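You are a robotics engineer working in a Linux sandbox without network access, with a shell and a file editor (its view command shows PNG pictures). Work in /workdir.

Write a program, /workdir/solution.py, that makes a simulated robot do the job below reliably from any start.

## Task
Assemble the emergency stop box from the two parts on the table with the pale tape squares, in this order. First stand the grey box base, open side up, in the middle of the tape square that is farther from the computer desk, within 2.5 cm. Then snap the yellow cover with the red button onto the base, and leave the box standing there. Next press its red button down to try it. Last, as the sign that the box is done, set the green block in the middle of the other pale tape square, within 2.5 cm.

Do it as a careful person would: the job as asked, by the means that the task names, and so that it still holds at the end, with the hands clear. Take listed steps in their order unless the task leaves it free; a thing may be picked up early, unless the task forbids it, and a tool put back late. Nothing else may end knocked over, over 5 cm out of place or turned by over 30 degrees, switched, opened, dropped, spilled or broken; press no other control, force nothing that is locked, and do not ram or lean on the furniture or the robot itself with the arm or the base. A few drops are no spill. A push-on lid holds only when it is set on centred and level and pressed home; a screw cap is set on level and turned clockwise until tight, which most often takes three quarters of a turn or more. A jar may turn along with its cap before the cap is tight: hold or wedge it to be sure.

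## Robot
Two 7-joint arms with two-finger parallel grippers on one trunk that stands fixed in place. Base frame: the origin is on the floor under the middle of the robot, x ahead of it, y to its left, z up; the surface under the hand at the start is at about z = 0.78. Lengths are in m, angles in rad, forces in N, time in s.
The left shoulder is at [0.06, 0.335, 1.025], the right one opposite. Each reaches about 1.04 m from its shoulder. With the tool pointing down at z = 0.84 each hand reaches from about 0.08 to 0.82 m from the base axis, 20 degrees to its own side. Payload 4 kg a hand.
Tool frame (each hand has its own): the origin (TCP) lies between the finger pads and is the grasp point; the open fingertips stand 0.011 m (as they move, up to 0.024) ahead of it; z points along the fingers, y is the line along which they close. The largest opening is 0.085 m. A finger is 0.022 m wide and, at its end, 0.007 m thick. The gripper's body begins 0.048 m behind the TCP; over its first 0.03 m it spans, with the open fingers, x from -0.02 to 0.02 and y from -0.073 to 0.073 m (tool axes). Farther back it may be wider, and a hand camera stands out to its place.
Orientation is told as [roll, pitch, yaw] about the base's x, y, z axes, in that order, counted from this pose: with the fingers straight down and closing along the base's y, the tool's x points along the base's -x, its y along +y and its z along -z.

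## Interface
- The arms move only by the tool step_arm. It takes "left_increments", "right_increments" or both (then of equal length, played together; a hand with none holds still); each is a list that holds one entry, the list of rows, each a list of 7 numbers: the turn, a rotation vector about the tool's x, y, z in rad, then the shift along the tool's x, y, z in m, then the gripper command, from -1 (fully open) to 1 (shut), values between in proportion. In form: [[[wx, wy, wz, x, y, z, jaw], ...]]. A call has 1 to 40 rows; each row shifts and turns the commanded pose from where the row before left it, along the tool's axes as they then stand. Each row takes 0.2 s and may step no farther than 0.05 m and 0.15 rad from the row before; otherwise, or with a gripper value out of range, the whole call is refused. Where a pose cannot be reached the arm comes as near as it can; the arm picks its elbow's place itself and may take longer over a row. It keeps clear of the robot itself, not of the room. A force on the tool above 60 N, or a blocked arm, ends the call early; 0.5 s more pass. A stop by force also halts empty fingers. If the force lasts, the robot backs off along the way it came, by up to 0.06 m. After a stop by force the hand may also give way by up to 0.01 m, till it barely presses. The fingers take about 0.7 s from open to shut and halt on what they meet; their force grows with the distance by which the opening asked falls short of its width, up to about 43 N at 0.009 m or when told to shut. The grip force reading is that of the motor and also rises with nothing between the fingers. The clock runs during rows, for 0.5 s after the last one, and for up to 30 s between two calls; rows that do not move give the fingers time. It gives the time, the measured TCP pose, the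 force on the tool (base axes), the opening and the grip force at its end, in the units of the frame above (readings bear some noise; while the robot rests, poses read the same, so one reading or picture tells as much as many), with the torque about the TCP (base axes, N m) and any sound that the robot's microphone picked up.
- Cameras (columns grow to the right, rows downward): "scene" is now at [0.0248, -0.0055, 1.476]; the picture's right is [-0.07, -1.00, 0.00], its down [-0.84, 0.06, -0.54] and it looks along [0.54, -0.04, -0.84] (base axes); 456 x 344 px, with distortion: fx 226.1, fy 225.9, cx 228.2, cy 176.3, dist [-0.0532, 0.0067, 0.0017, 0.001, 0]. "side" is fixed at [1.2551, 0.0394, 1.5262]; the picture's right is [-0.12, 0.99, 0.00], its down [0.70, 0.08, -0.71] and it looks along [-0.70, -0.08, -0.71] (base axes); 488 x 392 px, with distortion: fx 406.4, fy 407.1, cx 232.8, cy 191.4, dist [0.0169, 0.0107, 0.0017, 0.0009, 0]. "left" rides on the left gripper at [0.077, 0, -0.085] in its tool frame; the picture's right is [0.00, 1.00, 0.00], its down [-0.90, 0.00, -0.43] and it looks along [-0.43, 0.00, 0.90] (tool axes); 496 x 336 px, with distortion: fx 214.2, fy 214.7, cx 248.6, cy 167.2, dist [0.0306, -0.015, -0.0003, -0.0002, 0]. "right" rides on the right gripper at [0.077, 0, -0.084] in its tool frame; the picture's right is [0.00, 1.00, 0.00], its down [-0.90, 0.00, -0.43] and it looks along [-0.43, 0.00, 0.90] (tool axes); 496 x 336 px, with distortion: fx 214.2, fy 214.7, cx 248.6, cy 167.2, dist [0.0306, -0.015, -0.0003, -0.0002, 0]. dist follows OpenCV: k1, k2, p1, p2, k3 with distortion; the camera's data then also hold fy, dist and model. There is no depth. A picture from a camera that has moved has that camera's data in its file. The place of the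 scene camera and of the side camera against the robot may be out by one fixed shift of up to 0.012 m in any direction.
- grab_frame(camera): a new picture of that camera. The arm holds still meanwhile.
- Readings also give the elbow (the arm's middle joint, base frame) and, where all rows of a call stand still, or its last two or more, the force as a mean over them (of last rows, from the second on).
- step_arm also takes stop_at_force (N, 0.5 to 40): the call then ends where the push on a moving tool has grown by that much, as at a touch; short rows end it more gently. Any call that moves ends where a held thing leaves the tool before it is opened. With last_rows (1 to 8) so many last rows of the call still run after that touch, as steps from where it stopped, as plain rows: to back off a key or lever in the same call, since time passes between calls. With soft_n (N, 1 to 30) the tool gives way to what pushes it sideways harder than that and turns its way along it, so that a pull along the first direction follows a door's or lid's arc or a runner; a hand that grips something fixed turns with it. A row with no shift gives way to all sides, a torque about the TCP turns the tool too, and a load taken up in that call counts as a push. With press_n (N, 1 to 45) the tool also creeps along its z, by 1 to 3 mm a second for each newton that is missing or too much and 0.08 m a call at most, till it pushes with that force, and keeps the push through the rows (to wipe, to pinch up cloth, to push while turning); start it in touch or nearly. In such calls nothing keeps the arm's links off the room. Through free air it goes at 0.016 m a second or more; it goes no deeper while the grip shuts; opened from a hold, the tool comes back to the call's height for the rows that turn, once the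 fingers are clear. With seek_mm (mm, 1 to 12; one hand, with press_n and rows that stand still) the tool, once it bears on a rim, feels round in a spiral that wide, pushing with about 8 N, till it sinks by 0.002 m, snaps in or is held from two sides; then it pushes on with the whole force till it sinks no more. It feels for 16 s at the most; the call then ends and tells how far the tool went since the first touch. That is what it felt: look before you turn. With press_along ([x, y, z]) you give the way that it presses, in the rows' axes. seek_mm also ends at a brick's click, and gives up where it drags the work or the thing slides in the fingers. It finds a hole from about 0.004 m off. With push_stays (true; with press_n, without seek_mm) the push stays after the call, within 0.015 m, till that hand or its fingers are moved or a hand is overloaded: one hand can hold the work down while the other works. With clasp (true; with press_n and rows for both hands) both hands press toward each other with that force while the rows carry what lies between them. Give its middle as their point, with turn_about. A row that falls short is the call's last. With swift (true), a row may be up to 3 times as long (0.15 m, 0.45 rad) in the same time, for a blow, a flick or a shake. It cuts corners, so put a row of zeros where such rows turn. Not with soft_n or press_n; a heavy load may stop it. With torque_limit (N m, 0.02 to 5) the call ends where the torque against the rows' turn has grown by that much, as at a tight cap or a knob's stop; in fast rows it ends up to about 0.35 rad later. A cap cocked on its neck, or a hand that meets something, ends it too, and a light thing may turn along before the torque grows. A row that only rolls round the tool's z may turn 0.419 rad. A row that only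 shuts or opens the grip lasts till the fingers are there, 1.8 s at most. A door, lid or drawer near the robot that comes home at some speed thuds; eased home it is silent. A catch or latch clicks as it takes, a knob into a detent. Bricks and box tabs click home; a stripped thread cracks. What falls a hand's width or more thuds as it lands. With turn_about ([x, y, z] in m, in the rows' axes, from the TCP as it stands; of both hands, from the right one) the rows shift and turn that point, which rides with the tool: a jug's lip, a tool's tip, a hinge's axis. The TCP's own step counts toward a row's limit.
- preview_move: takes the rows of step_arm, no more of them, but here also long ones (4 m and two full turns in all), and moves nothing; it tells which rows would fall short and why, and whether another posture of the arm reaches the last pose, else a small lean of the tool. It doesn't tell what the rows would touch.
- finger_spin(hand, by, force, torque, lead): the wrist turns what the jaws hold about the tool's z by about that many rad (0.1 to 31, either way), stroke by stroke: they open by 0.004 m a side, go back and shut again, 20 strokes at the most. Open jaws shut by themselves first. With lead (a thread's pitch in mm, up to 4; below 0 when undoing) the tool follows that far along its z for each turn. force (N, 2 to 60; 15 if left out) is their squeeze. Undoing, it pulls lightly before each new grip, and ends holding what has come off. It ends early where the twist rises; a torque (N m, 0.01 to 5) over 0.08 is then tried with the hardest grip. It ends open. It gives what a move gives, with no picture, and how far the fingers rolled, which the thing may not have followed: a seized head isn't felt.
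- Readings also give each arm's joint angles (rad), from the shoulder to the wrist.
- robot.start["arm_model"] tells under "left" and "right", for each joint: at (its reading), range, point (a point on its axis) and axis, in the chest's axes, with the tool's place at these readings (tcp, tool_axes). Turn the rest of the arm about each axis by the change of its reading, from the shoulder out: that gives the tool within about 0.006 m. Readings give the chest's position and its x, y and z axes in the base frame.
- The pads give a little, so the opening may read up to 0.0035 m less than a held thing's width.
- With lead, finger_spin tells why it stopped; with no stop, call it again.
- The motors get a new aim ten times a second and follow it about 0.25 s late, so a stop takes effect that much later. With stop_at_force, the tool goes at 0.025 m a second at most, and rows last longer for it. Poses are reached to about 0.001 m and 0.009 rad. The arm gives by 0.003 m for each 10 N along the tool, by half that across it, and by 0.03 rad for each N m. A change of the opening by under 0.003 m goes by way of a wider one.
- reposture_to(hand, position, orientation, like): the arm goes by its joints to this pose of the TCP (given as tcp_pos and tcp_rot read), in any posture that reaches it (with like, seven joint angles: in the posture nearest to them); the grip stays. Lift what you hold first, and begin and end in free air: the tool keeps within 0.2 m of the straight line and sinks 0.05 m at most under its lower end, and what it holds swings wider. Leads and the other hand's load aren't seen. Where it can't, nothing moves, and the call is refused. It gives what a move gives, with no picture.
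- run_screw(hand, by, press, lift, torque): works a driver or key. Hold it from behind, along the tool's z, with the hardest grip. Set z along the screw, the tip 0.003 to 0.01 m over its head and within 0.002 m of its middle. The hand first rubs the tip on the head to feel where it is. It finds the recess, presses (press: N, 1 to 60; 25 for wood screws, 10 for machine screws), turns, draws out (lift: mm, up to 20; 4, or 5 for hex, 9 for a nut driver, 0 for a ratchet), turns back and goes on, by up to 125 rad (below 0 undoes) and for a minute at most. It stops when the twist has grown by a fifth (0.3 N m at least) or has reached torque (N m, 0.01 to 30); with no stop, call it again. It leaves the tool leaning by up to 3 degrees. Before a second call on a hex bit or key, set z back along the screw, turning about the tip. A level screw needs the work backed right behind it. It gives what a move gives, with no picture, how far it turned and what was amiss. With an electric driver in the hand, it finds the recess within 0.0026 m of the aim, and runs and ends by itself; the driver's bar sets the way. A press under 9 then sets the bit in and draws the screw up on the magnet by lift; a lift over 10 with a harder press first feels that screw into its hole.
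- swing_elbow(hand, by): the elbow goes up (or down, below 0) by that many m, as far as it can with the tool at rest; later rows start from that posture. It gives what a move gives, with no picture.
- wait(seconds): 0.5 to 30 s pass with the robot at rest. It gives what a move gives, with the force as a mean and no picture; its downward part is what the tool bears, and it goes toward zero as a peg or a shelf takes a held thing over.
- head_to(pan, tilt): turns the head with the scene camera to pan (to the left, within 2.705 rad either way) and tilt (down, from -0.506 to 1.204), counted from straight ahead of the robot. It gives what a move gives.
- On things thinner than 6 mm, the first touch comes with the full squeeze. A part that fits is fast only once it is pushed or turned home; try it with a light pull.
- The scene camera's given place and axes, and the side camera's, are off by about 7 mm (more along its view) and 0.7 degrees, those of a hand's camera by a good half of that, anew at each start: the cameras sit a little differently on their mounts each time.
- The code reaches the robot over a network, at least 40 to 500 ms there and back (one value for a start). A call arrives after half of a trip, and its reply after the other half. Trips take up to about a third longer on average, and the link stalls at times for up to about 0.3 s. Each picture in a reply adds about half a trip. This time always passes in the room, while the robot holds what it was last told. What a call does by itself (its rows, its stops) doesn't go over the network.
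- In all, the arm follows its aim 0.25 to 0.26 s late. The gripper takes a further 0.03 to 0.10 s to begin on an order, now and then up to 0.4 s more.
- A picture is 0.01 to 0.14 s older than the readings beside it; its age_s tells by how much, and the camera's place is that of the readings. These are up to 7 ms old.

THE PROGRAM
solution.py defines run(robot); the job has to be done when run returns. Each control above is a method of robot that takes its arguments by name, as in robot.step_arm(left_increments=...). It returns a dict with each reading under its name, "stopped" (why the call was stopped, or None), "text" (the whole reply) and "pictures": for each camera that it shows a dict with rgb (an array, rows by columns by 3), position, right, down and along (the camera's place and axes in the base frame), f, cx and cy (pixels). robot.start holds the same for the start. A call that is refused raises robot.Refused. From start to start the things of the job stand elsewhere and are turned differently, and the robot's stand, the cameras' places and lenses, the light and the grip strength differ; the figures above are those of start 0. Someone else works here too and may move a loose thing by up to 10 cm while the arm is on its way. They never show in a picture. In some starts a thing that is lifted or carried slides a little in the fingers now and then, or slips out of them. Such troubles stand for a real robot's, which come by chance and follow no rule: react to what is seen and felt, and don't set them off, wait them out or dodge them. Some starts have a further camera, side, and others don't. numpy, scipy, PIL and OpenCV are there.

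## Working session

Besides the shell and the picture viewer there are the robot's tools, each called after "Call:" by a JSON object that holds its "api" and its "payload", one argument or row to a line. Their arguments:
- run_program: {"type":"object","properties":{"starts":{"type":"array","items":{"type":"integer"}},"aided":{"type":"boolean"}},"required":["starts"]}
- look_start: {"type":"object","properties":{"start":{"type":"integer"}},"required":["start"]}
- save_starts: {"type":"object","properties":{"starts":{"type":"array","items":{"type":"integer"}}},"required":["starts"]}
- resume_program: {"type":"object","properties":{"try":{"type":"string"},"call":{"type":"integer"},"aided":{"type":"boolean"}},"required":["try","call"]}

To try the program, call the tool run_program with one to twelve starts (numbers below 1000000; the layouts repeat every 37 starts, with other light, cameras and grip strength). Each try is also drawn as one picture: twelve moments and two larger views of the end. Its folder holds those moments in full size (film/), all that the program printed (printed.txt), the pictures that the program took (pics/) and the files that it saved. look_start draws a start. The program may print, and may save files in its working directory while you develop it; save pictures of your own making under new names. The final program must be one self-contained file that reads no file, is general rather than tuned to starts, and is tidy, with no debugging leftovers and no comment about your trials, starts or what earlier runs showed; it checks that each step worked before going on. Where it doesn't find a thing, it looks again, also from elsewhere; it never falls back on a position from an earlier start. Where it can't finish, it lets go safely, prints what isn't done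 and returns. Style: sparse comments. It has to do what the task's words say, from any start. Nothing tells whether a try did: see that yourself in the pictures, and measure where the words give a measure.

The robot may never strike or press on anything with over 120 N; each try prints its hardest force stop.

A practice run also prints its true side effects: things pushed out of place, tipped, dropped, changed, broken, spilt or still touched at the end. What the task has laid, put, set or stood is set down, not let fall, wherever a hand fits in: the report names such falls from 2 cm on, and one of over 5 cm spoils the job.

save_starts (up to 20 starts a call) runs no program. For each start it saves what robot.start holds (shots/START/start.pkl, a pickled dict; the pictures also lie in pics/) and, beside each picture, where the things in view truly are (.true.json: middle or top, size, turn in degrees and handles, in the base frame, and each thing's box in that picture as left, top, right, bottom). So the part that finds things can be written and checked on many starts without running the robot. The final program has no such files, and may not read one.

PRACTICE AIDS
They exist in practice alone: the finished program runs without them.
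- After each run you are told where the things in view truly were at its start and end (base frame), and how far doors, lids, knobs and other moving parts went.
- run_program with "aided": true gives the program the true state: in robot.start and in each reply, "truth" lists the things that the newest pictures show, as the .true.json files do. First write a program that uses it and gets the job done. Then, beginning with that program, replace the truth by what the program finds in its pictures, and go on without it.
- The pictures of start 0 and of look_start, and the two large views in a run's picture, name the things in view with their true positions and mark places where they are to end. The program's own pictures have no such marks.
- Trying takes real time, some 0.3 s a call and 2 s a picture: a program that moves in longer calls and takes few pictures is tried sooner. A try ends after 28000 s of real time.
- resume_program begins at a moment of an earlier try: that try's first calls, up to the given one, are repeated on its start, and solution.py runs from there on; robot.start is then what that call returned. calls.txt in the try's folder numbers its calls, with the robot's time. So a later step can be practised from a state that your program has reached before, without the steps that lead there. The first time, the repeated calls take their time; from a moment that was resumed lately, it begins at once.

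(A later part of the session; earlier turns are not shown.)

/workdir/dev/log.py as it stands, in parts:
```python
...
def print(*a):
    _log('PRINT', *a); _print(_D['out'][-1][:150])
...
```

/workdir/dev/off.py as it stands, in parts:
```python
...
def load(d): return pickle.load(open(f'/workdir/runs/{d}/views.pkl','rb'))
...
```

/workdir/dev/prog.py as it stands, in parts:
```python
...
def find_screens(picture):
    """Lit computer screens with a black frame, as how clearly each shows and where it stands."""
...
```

Call:
{"api": "run_program", "payload": {
  "starts": [234,235,236,237,238,239,240,241,242,243,244,245]
}}

```text
start 234: the program ran to its end; ended at 237 s after 168 calls; force stops 0; side effects: none; picture: runs/020_start234/film.png
truly, at the start (base frame, m): switch box base middle [0.597, 0.052, 0.802], turned 14.0 degrees; near tape square top [0.831, -0.113, 0.78], turned 0.0 degrees; red stop button middle [0.67, -0.17, 0.845], slid to 0.0 (shut 0.0, open 0.004); green wooden block middle [0.853, 0.19, 0.797], turned -82.0 degrees; far tape square top [0.668, 0.195, 0.78], turned 0.0 degrees; contact actuator middle [0.597, 0.052, 0.808], slid to -0.0 (shut 0.0, open 0.004); switch box cover middle [0.67, -0.17, 0.803], turned 0.0 degrees
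truly, at the end (base frame, m): switch box base middle [0.829, -0.106, 0.802], turned -60.0 degrees; near tape square top [0.831, -0.113, 0.78], turned 0.0 degrees; red stop button middle [0.828, -0.107, 0.86], slid to 0.0044 (shut 0.0, open 0.004); green wooden block middle [0.669, 0.196, 0.797], turned -135.0 degrees; far tape square top [0.668, 0.195, 0.78], turned 0.0 degrees; orange wooden block middle [0.627, -0.506, 0.802], turned -7.0 degrees; yellow wooden block middle [0.625, -0.576, 0.802], turned 4.0 degrees; white wooden block middle [0.691, -0.504, 0.802], turned 5.0 degrees; block tray middle [0.705, -0.54, 0.793], turned 0.0 degrees
truly, parts that move: red stop button slides from 0 (shut) to 4 (open) mm: 0 at the start, 0 to 4.5 on the way, 4.4 at the end; contact actuator slides from 0 (shut) to 4 (open) mm: -0 at the start, -0 to 3.5 on the way, 3.4 at the end; pendant enabling bar slides from 0 (shut) to 2 (open) mm: -0 at the start, -0 to -0 on the way, -0 at the end
The job is done.

start 235: the program ran to its end; ended at 252 s after 175 calls; force stops 0; side effects: none; picture: runs/020_start235/film.png
truly, at the start (base frame, m): switch box base middle [0.552, 0.058, 0.802], turned 132.0 degrees; near tape square top [0.781, -0.113, 0.78], turned 0.0 degrees; red stop button middle [0.62, -0.17, 0.845], slid to 0.0 (shut 0.0, open 0.004); green wooden block middle [0.944, 0.209, 0.797], turned 43.0 degrees; far tape square top [0.618, 0.195, 0.78], turned 0.0 degrees; contact actuator middle [0.552, 0.058, 0.808], slid to -0.0 (shut 0.0, open 0.004); switch box cover middle [0.62, -0.17, 0.803], turned 0.0 degrees; blue wooden block middle [0.917, 0.292, 0.937], turned -1.0 degrees; red wooden block middle [0.917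, 0.292, 0.902], turned -6.0 degrees
truly, at the end (base frame, m): switch box base middle [0.783, -0.11, 0.802], turned 120.0 degrees; near tape square top [0.781, -0.113, 0.78], turned 0.0 degrees; red stop button middle [0.783, -0.11, 0.86], slid to 0.0045 (shut 0.0, open 0.004); green wooden block middle [0.621, 0.199, 0.797], turned -11.0 degrees; far tape square top [0.618, 0.195, 0.78], turned 0.0 degrees; orange wooden block middle [0.577, -0.506, 0.802], turned -7.0 degrees; yellow wooden block middle [0.575, -0.576, 0.802], turned 4.0 degrees; white wooden block middle [0.641, -0.504, 0.802], turned 5.0 degrees; block tray middle [0.655, -0.54, 0.793], turned 0.0 degrees; yellow wooden block middle [0.81, -0.415, 0.797], turned 22.0 degrees
truly, parts that move: red stop button slides from 0 (shut) to 4 (open) mm: 0 at the start, 0 to 4.5 on the way, 4.5 at the end; contact actuator slides from 0 (shut) to 4 (open) mm: -0 at the start, -0 to 3.5 on the way, 3.4 at the end; pendant enabling bar slides from 0 (shut) to 2 (open) mm: -0 at the start, -0 to -0 on the way, -0 at the end; pendant store key slides from 0 (shut) to 2 (open) mm: -0 at the start, -0 to -0 on the way, -0 at the end; pendant speed key slides from 0 (shut) to 2 (open) mm: -0 at the start, -0 to -0 on the way, -0 at the end
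The job is done.

start 236: the program ran to its end; ended at 227 s after 167 calls; force stops 0; side effects: none; picture: runs/020_start236/film.png
truly, at the start (base frame, m): switch box base middle [0.628, 0.039, 0.802], turned 160.0 degrees; near tape square top [0.881, -0.113, 0.78], turned 0.0 degrees; red stop button middle [0.72, -0.17, 0.845], slid to 0.0 (shut 0.0, open 0.004); green wooden block middle [0.903, 0.185, 0.797], turned -53.0 degrees; far tape square top [0.718, 0.195, 0.78], turned 0.0 degrees; contact actuator middle [0.628, 0.039, 0.808], slid to -0.0 (shut 0.0, open 0.004); switch box cover middle [0.72, -0.17, 0.803], turned 0.0 degrees
truly, at the end (base frame, m): switch box base middle [0.88, -0.11, 0.802], turned 105.0 degrees; near tape square top [0.881, -0.113, 0.78], turned 0.0 degrees; red stop button middle [0.88, -0.11, 0.859], slid to 0.0044 (shut 0.0, open 0.004); green wooden block middle [0.719, 0.196, 0.797], turned -45.0 degrees; far tape square top [0.718, 0.195, 0.78], turned 0.0 degrees; orange wooden block middle [0.677, -0.506, 0.802], turned -7.0 degrees; yellow wooden block middle [0.675, -0.576, 0.802], turned 4.0 degrees; white wooden block middle [0.741, -0.504, 0.802], turned 5.0 degrees; block tray middle [0.755, -0.54, 0.793], turned 0.0 degrees
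truly, parts that move: red stop button slides from 0 (shut) to 4 (open) mm: 0 at the start, 0 to 4.5 on the way, 4.4 at the end; contact actuator slides from 0 (shut) to 4 (open) mm: -0 at the start, -0 to 3.5 on the way, 3.4 at the end; pendant enabling bar slides from 0 (shut) to 2 (open) mm: -0 at the start, -0 to -0 on the way, -0 at the end
The job is done.

start 237: the program ran to its end; ended at 309 s after 190 calls; force stops 0; side effects: none; picture: runs/020_start237/film.png
truly, at the start (base frame, m): switch box base middle [0.672, 0.092, 0.802], turned 157.0 degrees; near tape square top [0.831, -0.063, 0.78], turned 0.0 degrees; red stop button middle [0.67, -0.12, 0.845], slid to 0.0 (shut 0.0, open 0.004); green wooden block middle [0.805, 0.285, 0.797], turned 161.0 degrees; far tape square top [0.668, 0.245, 0.78], turned 0.0 degrees; switch box cover middle [0.67, -0.12, 0.803], turned 0.0 degrees
truly, at the end (base frame, m): switch box base middle [0.83, -0.06, 0.802], turned 113.0 degrees; near tape square top [0.831, -0.063, 0.78], turned 0.0 degrees; red stop button middle [0.83, -0.06, 0.859], slid to 0.0045 (shut 0.0, open 0.004); green wooden block middle [0.667, 0.246, 0.797], turned 135.0 degrees; far tape square top [0.668, 0.245, 0.78], turned 0.0 degrees; orange wooden block middle [0.627, -0.456, 0.802], turned -7.0 degrees; yellow wooden block middle [0.625, -0.526, 0.802], turned 4.0 degrees; white wooden block middle [0.691, -0.454, 0.802], turned 5.0 degrees; block tray middle [0.705, -0.49, 0.793], turned 0.0 degrees
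truly, parts that move: red stop button slides from 0 (shut) to 4 (open) mm: 0 at the start, 0 to 4.5 on the way, 4.5 at the end; contact actuator slides from 0 (shut) to 4 (open) mm: -0 at the start, -0 to 3.5 on the way, 3.4 at the end
Trying again: the base is not held as it should be
The job is done.

start 238: the program ran to its end; ended at 227 s after 170 calls; force stops 0; side effects: none; picture: runs/020_start238/film.png
truly, at the start (base frame, m): switch box base middle [0.712, -0.076, 0.802], turned -4.0 degrees; near tape square top [0.831, -0.163, 0.78], turned 0.0 degrees; red stop button middle [0.67, -0.22, 0.845], slid to 0.0 (shut 0.0, open 0.004); green wooden block middle [0.841, 0.178, 0.797], turned 85.0 degrees; far tape square top [0.668, 0.145, 0.78], turned 0.0 degrees; switch box cover middle [0.67, -0.22, 0.803], turned 0.0 degrees; orange wooden block middle [0.627, -0.556, 0.802], turned -7.0 degrees
truly, at the end (base frame, m): switch box base middle [0.828, -0.158, 0.802], turned -60.0 degrees; near tape square top [0.831, -0.163, 0.78], turned 0.0 degrees; red stop button middle [0.828, -0.158, 0.86], slid to 0.0044 (shut 0.0, open 0.004); green wooden block middle [0.668, 0.148, 0.797], turned 105.0 degrees; far tape square top [0.668, 0.145, 0.78], turned 0.0 degrees; orange wooden block middle [0.627, -0.556, 0.802], turned -7.0 degrees; yellow wooden block middle [0.625, -0.626, 0.802], turned 4.0 degrees; white wooden block middle [0.691, -0.554, 0.802], turned 5.0 degrees; block tray middle [0.705, -0.59, 0.793], turned 0.0 degrees
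truly, parts that move: red stop button slides from 0 (shut) to 4 (open) mm: 0 at the start, 0 to 4.5 on the way, 4.4 at the end; contact actuator slides from 0 (shut) to 4 (open) mm: -0 at the start, -0 to 3.5 on the way, 3.4 at the end; pendant enabling bar slides from 0 (shut) to 2 (open) mm: -0 at the start, -0 to -0 on the way, -0 at the end
The job is done.

start 239: the program ran to its end; ended at 268 s after 174 calls; force stops 0; side effects: none; picture: runs/020_start239/film.png
truly, at the start (base frame, m): switch box base middle [0.849, 0.1, 0.802], turned -71.0 degrees; near tape square top [0.781, -0.163, 0.78], turned 0.0 degrees; red stop button middle [0.62, -0.22, 0.845], slid to 0.0 (shut 0.0, open 0.004); green wooden block middle [0.758, 0.006, 0.797], turned -43.0 degrees; far tape square top [0.618, 0.145, 0.78], turned 0.0 degrees; switch box cover middle [0.62, -0.22, 0.803], turned 0.0 degrees
truly, at the end (base frame, m): switch box base middle [0.78, -0.161, 0.802], turned -113.0 degrees; near tape square top [0.781, -0.163, 0.78], turned 0.0 degrees; red stop button middle [0.78, -0.161, 0.859], slid to 0.0045 (shut 0.0, open 0.004); green wooden block middle [0.619, 0.147, 0.797], turned 15.0 degrees; far tape square top [0.618, 0.145, 0.78], turned 0.0 degrees; orange wooden block middle [0.577, -0.556, 0.802], turned -7.0 degrees; white wooden block middle [0.641, -0.554, 0.802], turned 5.0 degrees; yellow wooden block middle [0.575, -0.626, 0.802], turned 4.0 degrees; block tray middle [0.655, -0.59, 0.793], turned 0.0 degrees; yellow wooden block middle [0.81, -0.465, 0.797], turned 22.0 degrees
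truly, parts that move: red stop button slides from 0 (shut) to 4 (open) mm: 0 at the start, 0 to 4.5 on the way, 4.5 at the end; contact actuator slides from 0 (shut) to 4 (open) mm: -0 at the start, -0 to 3.5 on the way, 3.4 at the end; pendant enabling bar slides from 0 (shut) to 2 (open) mm: -0 at the start, -0 to -0 on the way, -0 at the end
The job is done.

start 240: the program ran to its end; ended at 247 s after 168 calls; force stops 0; side effects: none; picture: runs/020_start240/film.png
truly, at the start (base frame, m): switch box base middle [0.8, 0.181, 0.802], turned 106.0 degrees; near tape square top [0.831, -0.163, 0.78], turned 0.0 degrees; red stop button middle [0.67, -0.22, 0.845], slid to 0.0 (shut 0.0, open 0.004); green wooden block middle [0.592, 0.199, 0.797], turned 64.0 degrees; far tape square top [0.668, 0.145, 0.78], turned 0.0 degrees; switch box cover middle [0.67, -0.22, 0.803], turned 0.0 degrees
truly, at the end (base frame, m): switch box base middle [0.828, -0.161, 0.802], turned 135.0 degrees; near tape square top [0.831, -0.163, 0.78], turned 0.0 degrees; red stop button middle [0.828, -0.161, 0.859], slid to 0.0044 (shut 0.0, open 0.004); green wooden block middle [0.67, 0.145, 0.797], turned 30.0 degrees; far tape square top [0.668, 0.145, 0.78], turned 0.0 degrees; orange wooden block middle [0.627, -0.556, 0.802], turned -7.0 degrees; yellow wooden block middle [0.625, -0.626, 0.802], turned 4.0 degrees; white wooden block middle [0.691, -0.554, 0.802], turned 5.0 degrees; block tray middle [0.705, -0.59, 0.793], turned 0.0 degrees
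truly, parts that move: red stop button slides from 0 (shut) to 4 (open) mm: 0 at the start, 0 to 4.5 on the way, 4.4 at the end; contact actuator slides from 0 (shut) to 4 (open) mm: -0 at the start, -0 to 3.5 on the way, 3.4 at the end; pendant enabling bar slides from 0 (shut) to 2 (open) mm: -0 at the start, -0 to -0 on the way, -0 at the end
The job is done.

start 241: the program ran to its end; ended at 232 s after 171 calls; force stops 0; side effects: none; picture: runs/020_start241/film.png
truly, at the start (base frame, m): switch box base middle [0.575, 0.143, 0.802], turned 159.0 degrees; near tape square top [0.831, -0.063, 0.78], turned 0.0 degrees; red stop button middle [0.67, -0.12, 0.845], slid to 0.0 (shut 0.0, open 0.004); green wooden block middle [0.759, 0.169, 0.797], turned -33.0 degrees; far tape square top [0.668, 0.245, 0.78], turned 0.0 degrees; contact actuator middle [0.575, 0.143, 0.808], slid to -0.0 (shut 0.0, open 0.004); switch box cover middle [0.67, -0.12, 0.803], turned 0.0 degrees
truly, at the end (base frame, m): switch box base middle [0.832, -0.056, 0.802], turned 121.0 degrees; near tape square top [0.831, -0.063, 0.78], turned 0.0 degrees; red stop button middle [0.832, -0.056, 0.859], slid to 0.0044 (shut 0.0, open 0.004); green wooden block middle [0.668, 0.248, 0.797], turned -45.0 degrees; far tape square top [0.668, 0.245, 0.78], turned 0.0 degrees; orange wooden block middle [0.627, -0.456, 0.802], turned -7.0 degrees; yellow wooden block middle [0.625, -0.526, 0.802], turned 4.0 degrees; white wooden block middle [0.691, -0.454, 0.802], turned 5.0 degrees; block tray middle [0.705, -0.49, 0.793], turned 0.0 degrees
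truly, parts that move: red stop button slides from 0 (shut) to 4 (open) mm: 0 at the start, 0 to 4.5 on the way, 4.4 at the end; contact actuator slides from 0 (shut) to 4 (open) mm: -0 at the start, -0 to 3.5 on the way, 3.4 at the end
The job is done.

start 242: the program ran to its end; ended at 325 s after 200 calls; force stops 0; side effects: none; picture: runs/020_start242/film.png
truly, at the start (base frame, m): switch box base middle [0.692, 0.119, 0.802], turned 40.0 degrees; near tape square top [0.831, -0.163, 0.78], turned 0.0 degrees; red stop button middle [0.67, -0.22, 0.845], slid to 0.0 (shut 0.0, open 0.004); green wooden block middle [0.848, 0.067, 0.797], turned 105.0 degrees; far tape square top [0.668, 0.145, 0.78], turned 0.0 degrees; switch box cover middle [0.67, -0.22, 0.803], turned 0.0 degrees
truly, at the end (base frame, m): switch box base middle [0.828, -0.159, 0.802], turned 68.0 degrees; near tape square top [0.831, -0.163, 0.78], turned 0.0 degrees; red stop button middle [0.828, -0.159, 0.859], slid to 0.0044 (shut 0.0, open 0.004); green wooden block middle [0.667, 0.148, 0.797], turned 105.0 degrees; far tape square top [0.668, 0.145, 0.78], turned 0.0 degrees; orange wooden block middle [0.627, -0.556, 0.802], turned -7.0 degrees; yellow wooden block middle [0.625, -0.626, 0.802], turned 4.0 degrees; white wooden block middle [0.691, -0.554, 0.802], turned 5.0 degrees; block tray middle [0.705, -0.59, 0.793], turned 0.0 degrees
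truly, parts that move: red stop button slides from 0 (shut) to 4 (open) mm: 0 at the start, 0 to 4.5 on the way, 4.4 at the end; contact actuator slides from 0 (shut) to 4 (open) mm: -0 at the start, -0 to 3.5 on the way, 3.4 at the end; pendant enabling bar slides from 0 (shut) to 2 (open) mm: -0 at the start, -0 to -0 on the way, -0 at the end
Trying again: the cover has slid in the fingers
The job is done.

start 243: the program ran to its end; ended at 258 s after 182 calls; force stops 0; side effects: none; picture: runs/020_start243/film.png
truly, at the start (base frame, m): switch box base middle [0.623, 0.156, 0.802], turned 150.0 degrees; near tape square top [0.831, -0.063, 0.78], turned 0.0 degrees; red stop button middle [0.67, -0.12, 0.845], slid to 0.0 (shut 0.0, open 0.004); green wooden block middle [0.906, 0.236, 0.797], turned -110.0 degrees; far tape square top [0.668, 0.245, 0.78], turned 0.0 degrees; switch box cover middle [0.67, -0.12, 0.803], turned 0.0 degrees; contact actuator middle [0.623, 0.156, 0.808], slid to -0.0 (shut 0.0, open 0.004); orange wooden block middle [0.627, -0.456, 0.802], turned -7.0 degrees
truly, at the end (base frame, m): switch box base middle [0.831, -0.057, 0.802], turned 113.0 degrees; near tape square top [0.831, -0.063, 0.78], turned 0.0 degrees; red stop button middle [0.831, -0.057, 0.859], slid to 0.0044 (shut 0.0, open 0.004); green wooden block middle [0.669, 0.245, 0.797], turned -135.0 degrees; far tape square top [0.668, 0.245, 0.78], turned 0.0 degrees; orange wooden block middle [0.627, -0.456, 0.802], turned -7.0 degrees; yellow wooden block middle [0.625, -0.526, 0.802], turned 4.0 degrees; white wooden block middle [0.691, -0.454, 0.802], turned 5.0 degrees; block tray middle [0.705, -0.49, 0.793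], turned 0.0 degrees
truly, parts that move: red stop button slides from 0 (shut) to 4 (open) mm: 0 at the start, 0 to 4.5 on the way, 4.4 at the end; contact actuator slides from 0 (shut) to 4 (open) mm: -0 at the start, -0 to 3.5 on the way, 3.4 at the end
Trying again: the fingers met something on their way to the base
The job is done.

start 244: the program ran to its end; ended at 232 s after 163 calls; force stops 0; side effects: none; picture: runs/020_start244/film.png
truly, at the start (base frame, m): switch box base middle [0.531, 0.077, 0.802], turned -165.0 degrees; near tape square top [0.781, -0.113, 0.78], turned 0.0 degrees; red stop button middle [0.62, -0.17, 0.845], slid to 0.0 (shut 0.0, open 0.004); green wooden block middle [0.651, 0.272, 0.797], turned 48.0 degrees; far tape square top [0.618, 0.195, 0.78], turned 0.0 degrees; switch box cover middle [0.62, -0.17, 0.803], turned 0.0 degrees; contact actuator middle [0.531, 0.077, 0.808], slid to -0.0 (shut 0.0, open 0.004); orange wooden block middle [0.577, -0.506, 0.802], turned -7.0 degrees
truly, at the end (base frame, m): switch box base middle [0.778, -0.111, 0.802], turned 120.0 degrees; near tape square top [0.781, -0.113, 0.78], turned 0.0 degrees; red stop button middle [0.778, -0.111, 0.86], slid to 0.0045 (shut 0.0, open 0.004); green wooden block middle [0.618, 0.198, 0.797], turned 120.0 degrees; far tape square top [0.618, 0.195, 0.78], turned 0.0 degrees; orange wooden block middle [0.577, -0.506, 0.802], turned -7.0 degrees; yellow wooden block middle [0.575, -0.576, 0.802], turned 4.0 degrees; white wooden block middle [0.641, -0.504, 0.802], turned 5.0 degrees; block tray middle [0.655, -0.54, 0.793], turned 0.0 degrees; yellow wooden block middle [0.81, -0.415, 0.797], turned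 22.0 degrees
truly, parts that move: red stop button slides from 0 (shut) to 4 (open) mm: 0 at the start, 0 to 4.5 on the way, 4.5 at the end; contact actuator slides from 0 (shut) to 4 (open) mm: -0 at the start, -0 to 3.5 on the way, 3.4 at the end; pendant enabling bar slides from 0 (shut) to 2 (open) mm: -0 at the start, -0 to -0 on the way, -0 at the end
The job is done.

start 245: the program ran to its end; ended at 292 s after 188 calls; force stops 0; side effects: none; picture: runs/020_start245/film.png
truly, at the start (base frame, m): switch box base middle [0.642, 0.097, 0.802], turned -10.0 degrees; near tape square top [0.831, -0.163, 0.78], turned 0.0 degrees; red stop button middle [0.67, -0.22, 0.845], slid to 0.0 (shut 0.0, open 0.004); green wooden block middle [0.975, 0.154, 0.797], turned 147.0 degrees; far tape square top [0.668, 0.145, 0.78], turned 0.0 degrees; switch box cover middle [0.67, -0.22, 0.803], turned 0.0 degrees
truly, at the end (base frame, m): switch box base middle [0.829, -0.158, 0.802], turned -59.0 degrees; near tape square top [0.831, -0.163, 0.78], turned 0.0 degrees; red stop button middle [0.829, -0.158, 0.859], slid to 0.0044 (shut 0.0, open 0.004); green wooden block middle [0.668, 0.148, 0.797], turned 91.0 degrees; far tape square top [0.668, 0.145, 0.78], turned 0.0 degrees; orange wooden block middle [0.627, -0.556, 0.802], turned -7.0 degrees; yellow wooden block middle [0.625, -0.626, 0.802], turned 4.0 degrees; white wooden block middle [0.691, -0.554, 0.802], turned 5.0 degrees; block tray middle [0.705, -0.59, 0.793], turned 0.0 degrees
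truly, parts that move: red stop button slides from 0 (shut) to 4 (open) mm: 0 at the start, 0 to 4.5 on the way, 4.4 at the end; contact actuator slides from 0 (shut) to 4 (open) mm: -0 at the start, -0 to 3.5 on the way, 3.4 at the end; pendant enabling bar slides from 0 (shut) to 2 (open) mm: -0 at the start, -0 to -0 on the way, -0 at the end; pendant store key slides from 0 (shut) to 2 (open) mm: -0 at the start, -0 to -0 on the way, -0 at the end; pendant speed key slides from 0 (shut) to 2 (open) mm: -0 at the start, -0 to -0 on the way, -0 at the end
Trying again: the cover has slid in the fingers
The job is done.
```

Call:
{"api": "run_program", "payload": {
  "starts": [246,247,248,249,250,251,252,253,254,255,256,257]
}}

```text
start 246: the program ran to its end; ended at 248 s after 175 calls; force stops 0; side effects: none; picture: runs/021_start246/film.png
truly, at the start (base frame, m): switch box base middle [0.609, 0.036, 0.802], turned -128.0 degrees; near tape square top [0.831, -0.163, 0.78], turned 0.0 degrees; red stop button middle [0.67, -0.22, 0.845], slid to 0.0 (shut 0.0, open 0.004); green wooden block middle [0.802, 0.204, 0.797], turned -39.0 degrees; far tape square top [0.668, 0.145, 0.78], turned 0.0 degrees; switch box cover middle [0.67, -0.22, 0.803], turned 0.0 degrees; contact actuator middle [0.609, 0.036, 0.808], slid to -0.0 (shut 0.0, open 0.004)
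truly, at the end (base frame, m): switch box base middle [0.83, -0.158, 0.802], turned -90.0 degrees; near tape square top [0.831, -0.163, 0.78], turned 0.0 degrees; red stop button middle [0.83, -0.158, 0.859], slid to 0.0044 (shut 0.0, open 0.004); green wooden block middle [0.671, 0.145, 0.797], turned -45.0 degrees; far tape square top [0.668, 0.145, 0.78], turned 0.0 degrees; orange wooden block middle [0.627, -0.556, 0.802], turned -7.0 degrees; yellow wooden block middle [0.625, -0.626, 0.802], turned 4.0 degrees; white wooden block middle [0.691, -0.554, 0.802], turned 5.0 degrees; block tray middle [0.705, -0.59, 0.793], turned 0.0 degrees
truly, parts that move: red stop button slides from 0 (shut) to 4 (open) mm: 0 at the start, 0 to 4.5 on the way, 4.4 at the end; contact actuator slides from 0 (shut) to 4 (open) mm: -0 at the start, -0 to 3.5 on the way, 3.4 at the end; pendant enabling bar slides from 0 (shut) to 2 (open) mm: -0 at the start, -0 to -0 on the way, -0 at the end
The job is done.

start 247: the program ran to its end; ended at 261 s after 172 calls; force stops 0; side effects: none; picture: runs/021_start247/film.png
truly, at the start (base frame, m): switch box base middle [0.601, 0.312, 0.802], turned -133.0 degrees; near tape square top [0.781, -0.063, 0.78], turned 0.0 degrees; red stop button middle [0.62, -0.12, 0.845], slid to 0.0 (shut 0.0, open 0.004); green wooden block middle [0.794, 0.256, 0.797], turned -74.0 degrees; far tape square top [0.618, 0.245, 0.78], turned 0.0 degrees; contact actuator middle [0.601, 0.312, 0.808], slid to -0.0 (shut 0.0, open 0.004); switch box cover middle [0.62, -0.12, 0.803], turned 0.0 degrees
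truly, at the end (base frame, m): switch box base middle [0.78, -0.058, 0.802], turned -128.0 degrees; near tape square top [0.781, -0.063, 0.78], turned 0.0 degrees; red stop button middle [0.78, -0.058, 0.859], slid to 0.0045 (shut 0.0, open 0.004); green wooden block middle [0.621, 0.247, 0.797], turned -60.0 degrees; far tape square top [0.618, 0.245, 0.78], turned 0.0 degrees; orange wooden block middle [0.577, -0.456, 0.802], turned -7.0 degrees; yellow wooden block middle [0.575, -0.526, 0.802], turned 4.0 degrees; white wooden block middle [0.641, -0.454, 0.802], turned 5.0 degrees; block tray middle [0.655, -0.49, 0.793], turned 0.0 degrees; blue wooden block middle [0.815, -0.535, 0.797], turned 40.0 degrees; yellow wooden block middle [0.81, -0.365, 0.797], turned 22.0 degrees
truly, parts that move: red stop button slides from 0 (shut) to 4 (open) mm: 0 at the start, 0 to 4.5 on the way, 4.5 at the end; contact actuator slides from 0 (shut) to 4 (open) mm: -0 at the start, -0 to 3.5 on the way, 3.4 at the end; pendant enabling bar slides from 0 (shut) to 2 (open) mm: -0 at the start, -0 to -0 on the way, -0 at the end
The job is done.

start 248: the program ran to its end; ended at 275 s after 168 calls; force stops 0; side effects: none; picture: runs/021_start248/film.png
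truly, at the start (base frame, m): switch box base middle [0.577, 0.324, 0.802], turned -110.0 degrees; near tape square top [0.831, -0.063, 0.78], turned 0.0 degrees; red stop button middle [0.67, -0.12, 0.845], slid to 0.0 (shut 0.0, open 0.004); green wooden block middle [0.762, 0.299, 0.797], turned -41.0 degrees; far tape square top [0.668, 0.245, 0.78], turned 0.0 degrees; contact actuator middle [0.577, 0.324, 0.808], slid to -0.0 (shut 0.0, open 0.004); switch box cover middle [0.67, -0.12, 0.803], turned 0.0 degrees
truly, at the end (base frame, m): switch box base middle [0.828, -0.061, 0.802], turned -97.0 degrees; near tape square top [0.831, -0.063, 0.78], turned 0.0 degrees; red stop button middle [0.828, -0.061, 0.86], slid to 0.0044 (shut 0.0, open 0.004); green wooden block middle [0.669, 0.245, 0.797], turned -45.0 degrees; far tape square top [0.668, 0.245, 0.78], turned 0.0 degrees; orange wooden block middle [0.627, -0.456, 0.802], turned -7.0 degrees; yellow wooden block middle [0.625, -0.526, 0.802], turned 4.0 degrees; white wooden block middle [0.691, -0.454, 0.802], turned 5.0 degrees; block tray middle [0.705, -0.49, 0.793], turned 0.0 degrees
truly, parts that move: red stop button slides from 0 (shut) to 4 (open) mm: 0 at the start, 0 to 4.5 on the way, 4.4 at the end; contact actuator slides from 0 (shut) to 4 (open) mm: -0 at the start, -0 to 3.5 on the way, 3.4 at the end
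The job is done.

start 249: the program ran to its end; ended at 237 s after 165 calls; force stops 0; side effects: none; picture: runs/021_start249/film.png
truly, at the start (base frame, m): switch box base middle [0.543, -0.056, 0.802], turned 76.0 degrees; near tape square top [0.781, -0.163, 0.78], turned 0.0 degrees; red stop button middle [0.62, -0.22, 0.845], slid to 0.0 (shut 0.0, open 0.004); green wooden block middle [0.804, 0.084, 0.797], turned 50.0 degrees; far tape square top [0.618, 0.145, 0.78], turned 0.0 degrees; switch box cover middle [0.62, -0.22, 0.803], turned 0.0 degrees; contact actuator middle [0.543, -0.056, 0.808], slid to -0.0 (shut 0.0, open 0.004); orange wooden block middle [0.577, -0.556, 0.802], turned -7.0 degrees; white wooden block middle [0.641, -0.554, 0.802], turned 5.0 degrees; yellow wooden block middle [0.575, -0.626, 0.802], turned 4.0 degrees; block tray middle [0.655, -0.59, 0.793], turned 0.0 degrees
truly, at the end (base frame, m): switch box base middle [0.782, -0.161, 0.802], turned 90.0 degrees; near tape square top [0.781, -0.163, 0.78], turned 0.0 degrees; red stop button middle [0.782, -0.161, 0.859], slid to 0.0044 (shut 0.0, open 0.004); green wooden block middle [0.62, 0.148, 0.797], turned 105.0 degrees; far tape square top [0.618, 0.145, 0.78], turned 0.0 degrees; orange wooden block middle [0.577, -0.556, 0.802], turned -7.0 degrees; white wooden block middle [0.641, -0.554, 0.802], turned 5.0 degrees; yellow wooden block middle [0.575, -0.626, 0.802], turned 4.0 degrees; block tray middle [0.655, -0.59, 0.793], turned 0.0 degrees; yellow wooden block middle [0.81, -0.465, 0.797], turned 22.0 degrees
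truly, parts that move: red stop button slides from 0 (shut) to 4 (open) mm: 0 at the start, 0 to 4.5 on the way, 4.4 at the end; contact actuator slides from 0 (shut) to 4 (open) mm: -0 at the start, -0 to 3.5 on the way, 3.4 at the end; pendant enabling bar slides from 0 (shut) to 2 (open) mm: -0 at the start, -0 to -0 on the way, -0 at the end
The job is done.

start 250: the program ran to its end; ended at 309 s after 170 calls; force stops 0; side effects: none; picture: runs/021_start250/film.png
truly, at the start (base frame, m): switch box base middle [0.627, 0.034, 0.802], turned -126.0 degrees; near tape square top [0.831, -0.113, 0.78], turned 0.0 degrees; red stop button middle [0.67, -0.17, 0.845], slid to 0.0 (shut 0.0, open 0.004); green wooden block middle [0.753, 0.149, 0.797], turned -92.0 degrees; far tape square top [0.668, 0.195, 0.78], turned 0.0 degrees; contact actuator middle [0.627, 0.034, 0.808], slid to -0.0 (shut 0.0, open 0.004); switch box cover middle [0.67, -0.17, 0.803], turned 0.0 degrees
truly, at the end (base frame, m): switch box base middle [0.832, -0.111, 0.802], turned -90.0 degrees; near tape square top [0.831, -0.113, 0.78], turned 0.0 degrees; red stop button middle [0.832, -0.111, 0.859], slid to 0.0045 (shut 0.0, open 0.004); green wooden block middle [0.667, 0.197, 0.797], turned -135.0 degrees; far tape square top [0.668, 0.195, 0.78], turned 0.0 degrees; orange wooden block middle [0.627, -0.506, 0.802], turned -7.0 degrees; yellow wooden block middle [0.625, -0.576, 0.802], turned 4.0 degrees; white wooden block middle [0.691, -0.504, 0.802], turned 5.0 degrees; block tray middle [0.705, -0.54, 0.793], turned 0.0 degrees
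truly, parts that move: red stop button slides from 0 (shut) to 4 (open) mm: 0 at the start, 0 to 4.5 on the way, 4.5 at the end; contact actuator slides from 0 (shut) to 4 (open) mm: -0 at the start, -0 to 3.5 on the way, 3.4 at the end
The job is done.

start 251: the program ran to its end; ended at 299 s after 173 calls; force stops 0; side effects: none; picture: runs/021_start251/film.png
truly, at the start (base frame, m): switch box base middle [0.89, 0.232, 0.802], turned -130.0 degrees; near tape square top [0.831, -0.113, 0.78], turned 0.0 degrees; red stop button middle [0.67, -0.17, 0.845], slid to 0.0 (shut 0.0, open 0.004); green wooden block middle [0.763, 0.263, 0.797], turned 161.0 degrees; far tape square top [0.668, 0.195, 0.78], turned 0.0 degrees; switch box cover middle [0.67, -0.17, 0.803], turned 0.0 degrees
truly, at the end (base frame, m): switch box base middle [0.832, -0.108, 0.802], turned -105.0 degrees; near tape square top [0.831, -0.113, 0.78], turned 0.0 degrees; red stop button middle [0.832, -0.108, 0.859], slid to 0.0044 (shut 0.0, open 0.004); green wooden block middle [0.668, 0.197, 0.797], turned 135.0 degrees; far tape square top [0.668, 0.195, 0.78], turned 0.0 degrees; orange wooden block middle [0.627, -0.506, 0.802], turned -7.0 degrees; yellow wooden block middle [0.625, -0.576, 0.802], turned 4.0 degrees; white wooden block middle [0.691, -0.504, 0.802], turned 5.0 degrees; block tray middle [0.705, -0.54, 0.793], turned 0.0 degrees
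truly, parts that move: red stop button slides from 0 (shut) to 4 (open) mm: 0 at the start, 0 to 4.5 on the way, 4.4 at the end; contact actuator slides from 0 (shut) to 4 (open) mm: -0 at the start, -0 to 3.5 on the way, 3.4 at the end
The job is done.

start 252: the program ran to its end; ended at 256 s after 187 calls; force stops 0; side effects: none; picture: runs/021_start252/film.png
truly, at the start (base frame, m): switch box base middle [0.708, 0.068, 0.802], turned 53.0 degrees; near tape square top [0.831, -0.163, 0.78], turned 0.0 degrees; red stop button middle [0.67, -0.22, 0.845], slid to 0.0 (shut 0.0, open 0.004); green wooden block middle [0.861, 0.087, 0.797], turned -66.0 degrees; far tape square top [0.668, 0.145, 0.78], turned 0.0 degrees; switch box cover middle [0.67, -0.22, 0.803], turned 0.0 degrees; contact actuator middle [0.708, 0.068, 0.808], slid to -0.0 (shut 0.0, open 0.004)
truly, at the end (base frame, m): switch box base middle [0.829, -0.157, 0.802], turned 68.0 degrees; near tape square top [0.831, -0.163, 0.78], turned 0.0 degrees; red stop button middle [0.829, -0.157, 0.859], slid to 0.0044 (shut 0.0, open 0.004); green wooden block middle [0.667, 0.148, 0.797], turned -90.0 degrees; far tape square top [0.668, 0.145, 0.78], turned 0.0 degrees; orange wooden block middle [0.627, -0.556, 0.802], turned -7.0 degrees; yellow wooden block middle [0.625, -0.626, 0.802], turned 4.0 degrees; white wooden block middle [0.691, -0.554, 0.802], turned 5.0 degrees; block tray middle [0.705, -0.59, 0.793], turned 0.0 degrees
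truly, parts that move: red stop button slides from 0 (shut) to 4 (open) mm: 0 at the start, 0 to 4.5 on the way, 4.4 at the end; contact actuator slides from 0 (shut) to 4 (open) mm: -0 at the start, -0 to 3.5 on the way, 3.4 at the end; pendant enabling bar slides from 0 (shut) to 2 (open) mm: -0 at the start, -0 to -0 on the way, -0 at the end
solution.py:517: RuntimeWarning: Mean of empty slice.
  black = (np.maximum(green, blue) < 0.35)[grow(hull, 5) & ~grow(hull, 1)].mean()
  ret = ret.dtype.type(ret / rcount)
The job is done.

start 253: the program ran to its end; ended at 303 s after 173 calls; force stops 0; side effects: none; picture: runs/021_start253/film.png
truly, at the start (base frame, m): switch box base middle [0.734, 0.024, 0.802], turned 38.0 degrees; near tape square top [0.881, -0.163, 0.78], turned 0.0 degrees; red stop button middle [0.72, -0.22, 0.845], slid to 0.0 (shut 0.0, open 0.004); green wooden block middle [0.947, 0.091, 0.797], turned 142.0 degrees; far tape square top [0.718, 0.145, 0.78], turned 0.0 degrees; switch box cover middle [0.72, -0.22, 0.803], turned 0.0 degrees; orange wooden block middle [0.677, -0.556, 0.802], turned -7.0 degrees
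truly, at the end (base frame, m): switch box base middle [0.88, -0.163, 0.802], turned 75.0 degrees; near tape square top [0.881, -0.163, 0.78], turned 0.0 degrees; red stop button middle [0.88, -0.163, 0.859], slid to 0.0044 (shut 0.0, open 0.004); green wooden block middle [0.717, 0.148, 0.797], turned 135.0 degrees; far tape square top [0.718, 0.145, 0.78], turned 0.0 degrees; orange wooden block middle [0.677, -0.556, 0.802], turned -7.0 degrees; yellow wooden block middle [0.675, -0.626, 0.802], turned 4.0 degrees; white wooden block middle [0.741, -0.554, 0.802], turned 5.0 degrees; block tray middle [0.755, -0.59, 0.793], turned 0.0 degrees
truly, parts that move: red stop button slides from 0 (shut) to 4 (open) mm: 0 at the start, 0 to 4.5 on the way, 4.4 at the end; contact actuator slides from 0 (shut) to 4 (open) mm: -0 at the start, -0 to 3.5 on the way, 3.4 at the end; pendant enabling bar slides from 0 (shut) to 2 (open) mm: -0 at the start, -0 to -0 on the way, -0 at the end; pendant speed key slides from 0 (shut) to 2 (open) mm: -0 at the start, -0 to -0 on the way, -0 at the end; pendant store key slides from 0 (shut) to 2 (open) mm: -0 at the start, -0 to -0 on the way, -0 at the end
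The job is done.

start 254: the program ran to its end; ended at 298 s after 169 calls; force stops 0; side effects: none; picture: runs/021_start254/film.png
truly, at the start (base frame, m): switch box base middle [0.581, 0.218, 0.802], turned -95.0 degrees; near tape square top [0.831, -0.113, 0.78], turned 0.0 degrees; red stop button middle [0.67, -0.17, 0.845], slid to 0.0 (shut 0.0, open 0.004); green wooden block middle [0.706, 0.14, 0.797], turned -160.0 degrees; far tape square top [0.668, 0.195, 0.78], turned 0.0 degrees; contact actuator middle [0.581, 0.218, 0.808], slid to -0.0 (shut 0.0, open 0.004); switch box cover middle [0.67, -0.17, 0.803], turned 0.0 degrees
truly, at the end (base frame, m): switch box base middle [0.829, -0.109, 0.802], turned -90.0 degrees; near tape square top [0.831, -0.113, 0.78], turned 0.0 degrees; red stop button middle [0.829, -0.109, 0.859], slid to 0.0045 (shut 0.0, open 0.004); green wooden block middle [0.668, 0.197, 0.797], turned 135.0 degrees; far tape square top [0.668, 0.195, 0.78], turned 0.0 degrees; orange wooden block middle [0.627, -0.506, 0.802], turned -7.0 degrees; yellow wooden block middle [0.625, -0.576, 0.802], turned 4.0 degrees; white wooden block middle [0.691, -0.504, 0.802], turned 5.0 degrees; block tray middle [0.705, -0.54, 0.793], turned 0.0 degrees
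truly, parts that move: red stop button slides from 0 (shut) to 4 (open) mm: 0 at the start, 0 to 4.5 on the way, 4.5 at the end; contact actuator slides from 0 (shut) to 4 (open) mm: -0 at the start, -0 to 3.5 on the way, 3.4 at the end
The job is done.

start 255: the program ran to its end; ended at 280 s after 195 calls; force stops 0; side effects: none; picture: runs/021_start255/film.png
truly, at the start (base frame, m): switch box base middle [0.771, 0.184, 0.802], turned 44.0 degrees; near tape square top [0.831, -0.113, 0.78], turned 0.0 degrees; red stop button middle [0.67, -0.17, 0.845], slid to 0.0 (shut 0.0, open 0.004); green wooden block middle [0.973, 0.226, 0.797], turned -22.0 degrees; far tape square top [0.668, 0.195, 0.78], turned 0.0 degrees; switch box cover middle [0.67, -0.17, 0.803], turned 0.0 degrees; orange wooden block middle [0.627, -0.506, 0.802], turned -7.0 degrees; contact actuator middle [0.771, 0.184, 0.808], slid to -0.0 (shut 0.0, open 0.004); white wooden block middle [0.691, -0.504, 0.802], turned 5.0 degrees; yellow wooden block middle [0.625, -0.576, 0.802], turned 4.0 degrees
truly, at the end (base frame, m): switch box base middle [0.83, -0.11, 0.802], turned 75.0 degrees; near tape square top [0.831, -0.113, 0.78], turned 0.0 degrees; red stop button middle [0.83, -0.11, 0.859], slid to 0.0044 (shut 0.0, open 0.004); green wooden block middle [0.668, 0.196, 0.797], turned 15.0 degrees; far tape square top [0.668, 0.195, 0.78], turned 0.0 degrees; orange wooden block middle [0.627, -0.506, 0.802], turned -7.0 degrees; yellow wooden block middle [0.625, -0.576, 0.802], turned 4.0 degrees; white wooden block middle [0.691, -0.504, 0.802], turned 5.0 degrees; block tray middle [0.705, -0.54, 0.793], turned 0.0 degrees
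truly, parts that move: red stop button slides from 0 (shut) to 4 (open) mm: 0 at the start, 0 to 4.5 on the way, 4.4 at the end; contact actuator slides from 0 (shut) to 4 (open) mm: -0 at the start, -0 to 3.5 on the way, 3.4 at the end; pendant enabling bar slides from 0 (shut) to 2 (open) mm: -0 at the start, -0 to -0 on the way, -0 at the end
Trying again: stopped in row 8 (left hand): the held thing left the tool; the commanded pose is now the measured one
The job is done.

start 256: the program ran to its end; ended at 254 s after 173 calls; force stops 0; side effects: none; picture: runs/021_start256/film.png
truly, at the start (base frame, m): switch box base middle [0.631, 0.217, 0.802], turned 136.0 degrees; near tape square top [0.781, -0.163, 0.78], turned 0.0 degrees; red stop button middle [0.62, -0.22, 0.845], slid to 0.0 (shut 0.0, open 0.004); green wooden block middle [0.73, 0.097, 0.797], turned -122.0 degrees; far tape square top [0.618, 0.145, 0.78], turned 0.0 degrees; contact actuator middle [0.631, 0.217, 0.808], slid to -0.0 (shut 0.0, open 0.004); switch box cover middle [0.62, -0.22, 0.803], turned 0.0 degrees
truly, at the end (base frame, m): switch box base middle [0.781, -0.158, 0.802], turned 90.0 degrees; near tape square top [0.781, -0.163, 0.78], turned 0.0 degrees; red stop button middle [0.781, -0.158, 0.859], slid to 0.0044 (shut 0.0, open 0.004); green wooden block middle [0.621, 0.147, 0.797], turned 180.0 degrees; far tape square top [0.618, 0.145, 0.78], turned 0.0 degrees; orange wooden block middle [0.577, -0.556, 0.802], turned -7.0 degrees; white wooden block middle [0.641, -0.554, 0.802], turned 5.0 degrees; yellow wooden block middle [0.575, -0.626, 0.802], turned 4.0 degrees; block tray middle [0.655, -0.59, 0.793], turned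 0.0 degrees; yellow wooden block middle [0.81, -0.465, 0.797], turned 22.0 degrees
truly, parts that move: red stop button slides from 0 (shut) to 4 (open) mm: 0 at the start, 0 to 4.5 on the way, 4.4 at the end; contact actuator slides from 0 (shut) to 4 (open) mm: -0 at the start, -0 to 3.5 on the way, 3.4 at the end; pendant enabling bar slides from 0 (shut) to 2 (open) mm: -0 at the start, -0 to -0 on the way, -0 at the end
The job is done.

start 257: the program ran to its end; ended at 305 s after 177 calls; force stops 0; side effects: none; picture: runs/021_start257/film.png
truly, at the start (base frame, m): switch box base middle [0.774, 0.148, 0.802], turned -163.0 degrees; near tape square top [0.881, -0.113, 0.78], turned 0.0 degrees; red stop button middle [0.72, -0.17, 0.845], slid to 0.0 (shut 0.0, open 0.004); green wooden block middle [0.865, 0.16, 0.797], turned 133.0 degrees; far tape square top [0.718, 0.195, 0.78], turned 0.0 degrees; switch box cover middle [0.72, -0.17, 0.803], turned 0.0 degrees
truly, at the end (base frame, m): switch box base middle [0.879, -0.109, 0.802], turned -105.0 degrees; near tape square top [0.881, -0.113, 0.78], turned 0.0 degrees; red stop button middle [0.879, -0.109, 0.859], slid to 0.0044 (shut 0.0, open 0.004); green wooden block middle [0.719, 0.195, 0.797], turned 134.0 degrees; far tape square top [0.718, 0.195, 0.78], turned 0.0 degrees; orange wooden block middle [0.677, -0.506, 0.802], turned -7.0 degrees; yellow wooden block middle [0.675, -0.576, 0.802], turned 4.0 degrees; white wooden block middle [0.741, -0.504, 0.802], turned 5.0 degrees; block tray middle [0.755, -0.54, 0.793], turned 0.0 degrees
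truly, parts that move: red stop button slides from 0 (shut) to 4 (open) mm: 0 at the start, 0 to 4.5 on the way, 4.4 at the end; contact actuator slides from 0 (shut) to 4 (open) mm: -0 at the start, -0 to 3.5 on the way, 3.4 at the end; pendant enabling bar slides from 0 (shut) to 2 (open) mm: -0 at the start, -0 to -0 on the way, -0 at the end
The job is done.
```

```bash
cd /workdir; ls runs/021_start252/pics/*scene.png; cat > /tmp/s.py <<'E'
import sys,json,glob,warnings
sys.path[:0]=['dev']
from prog import *
warnings.simplefilter('ignore')
def pic(f):
    j=json.load(open(f[:-4]+'.json'));j={k:(np.array(v) if isinstance(v,list) else v) for k,v in j.items()}
    j['rgb']=cv2.imread(f)[...,::-1];return j
ims=[]
for f in sorted(glob.glob('runs/021_start252/pics/*scene.png'))[1:]:
    p=pic(f);print(f,[(round(a),b.round(2)) for a,b in find_screens(p)]);ims.append(cv2.resize(p['rgb'],(400,300)))
while len(ims)%3: ims.append(0*ims[0])
cv2.imwrite('dev/m1.png',np.vstack([np.hstack(ims[i:i+3]) for i in range(0,len(ims),3)])[...,::-1])
E
python3 /tmp/s.py
```

```text
runs/021_start252/pics/000_scene.png
runs/021_start252/pics/003_scene.png
runs/021_start252/pics/006_scene.png
runs/021_start252/pics/016_scene.png
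runs/021_start252/pics/019_scene.png
runs/021_start252/pics/022_scene.png
runs/021_start252/pics/025_scene.png
runs/021_start252/pics/003_scene.png []
runs/021_start252/pics/006_scene.png []
runs/021_start252/pics/016_scene.png []
runs/021_start252/pics/019_scene.png []
runs/021_start252/pics/022_scene.png [(342, array([0.7 , 0.8 , 1.03]))]
runs/021_start252/pics/025_scene.png []
```

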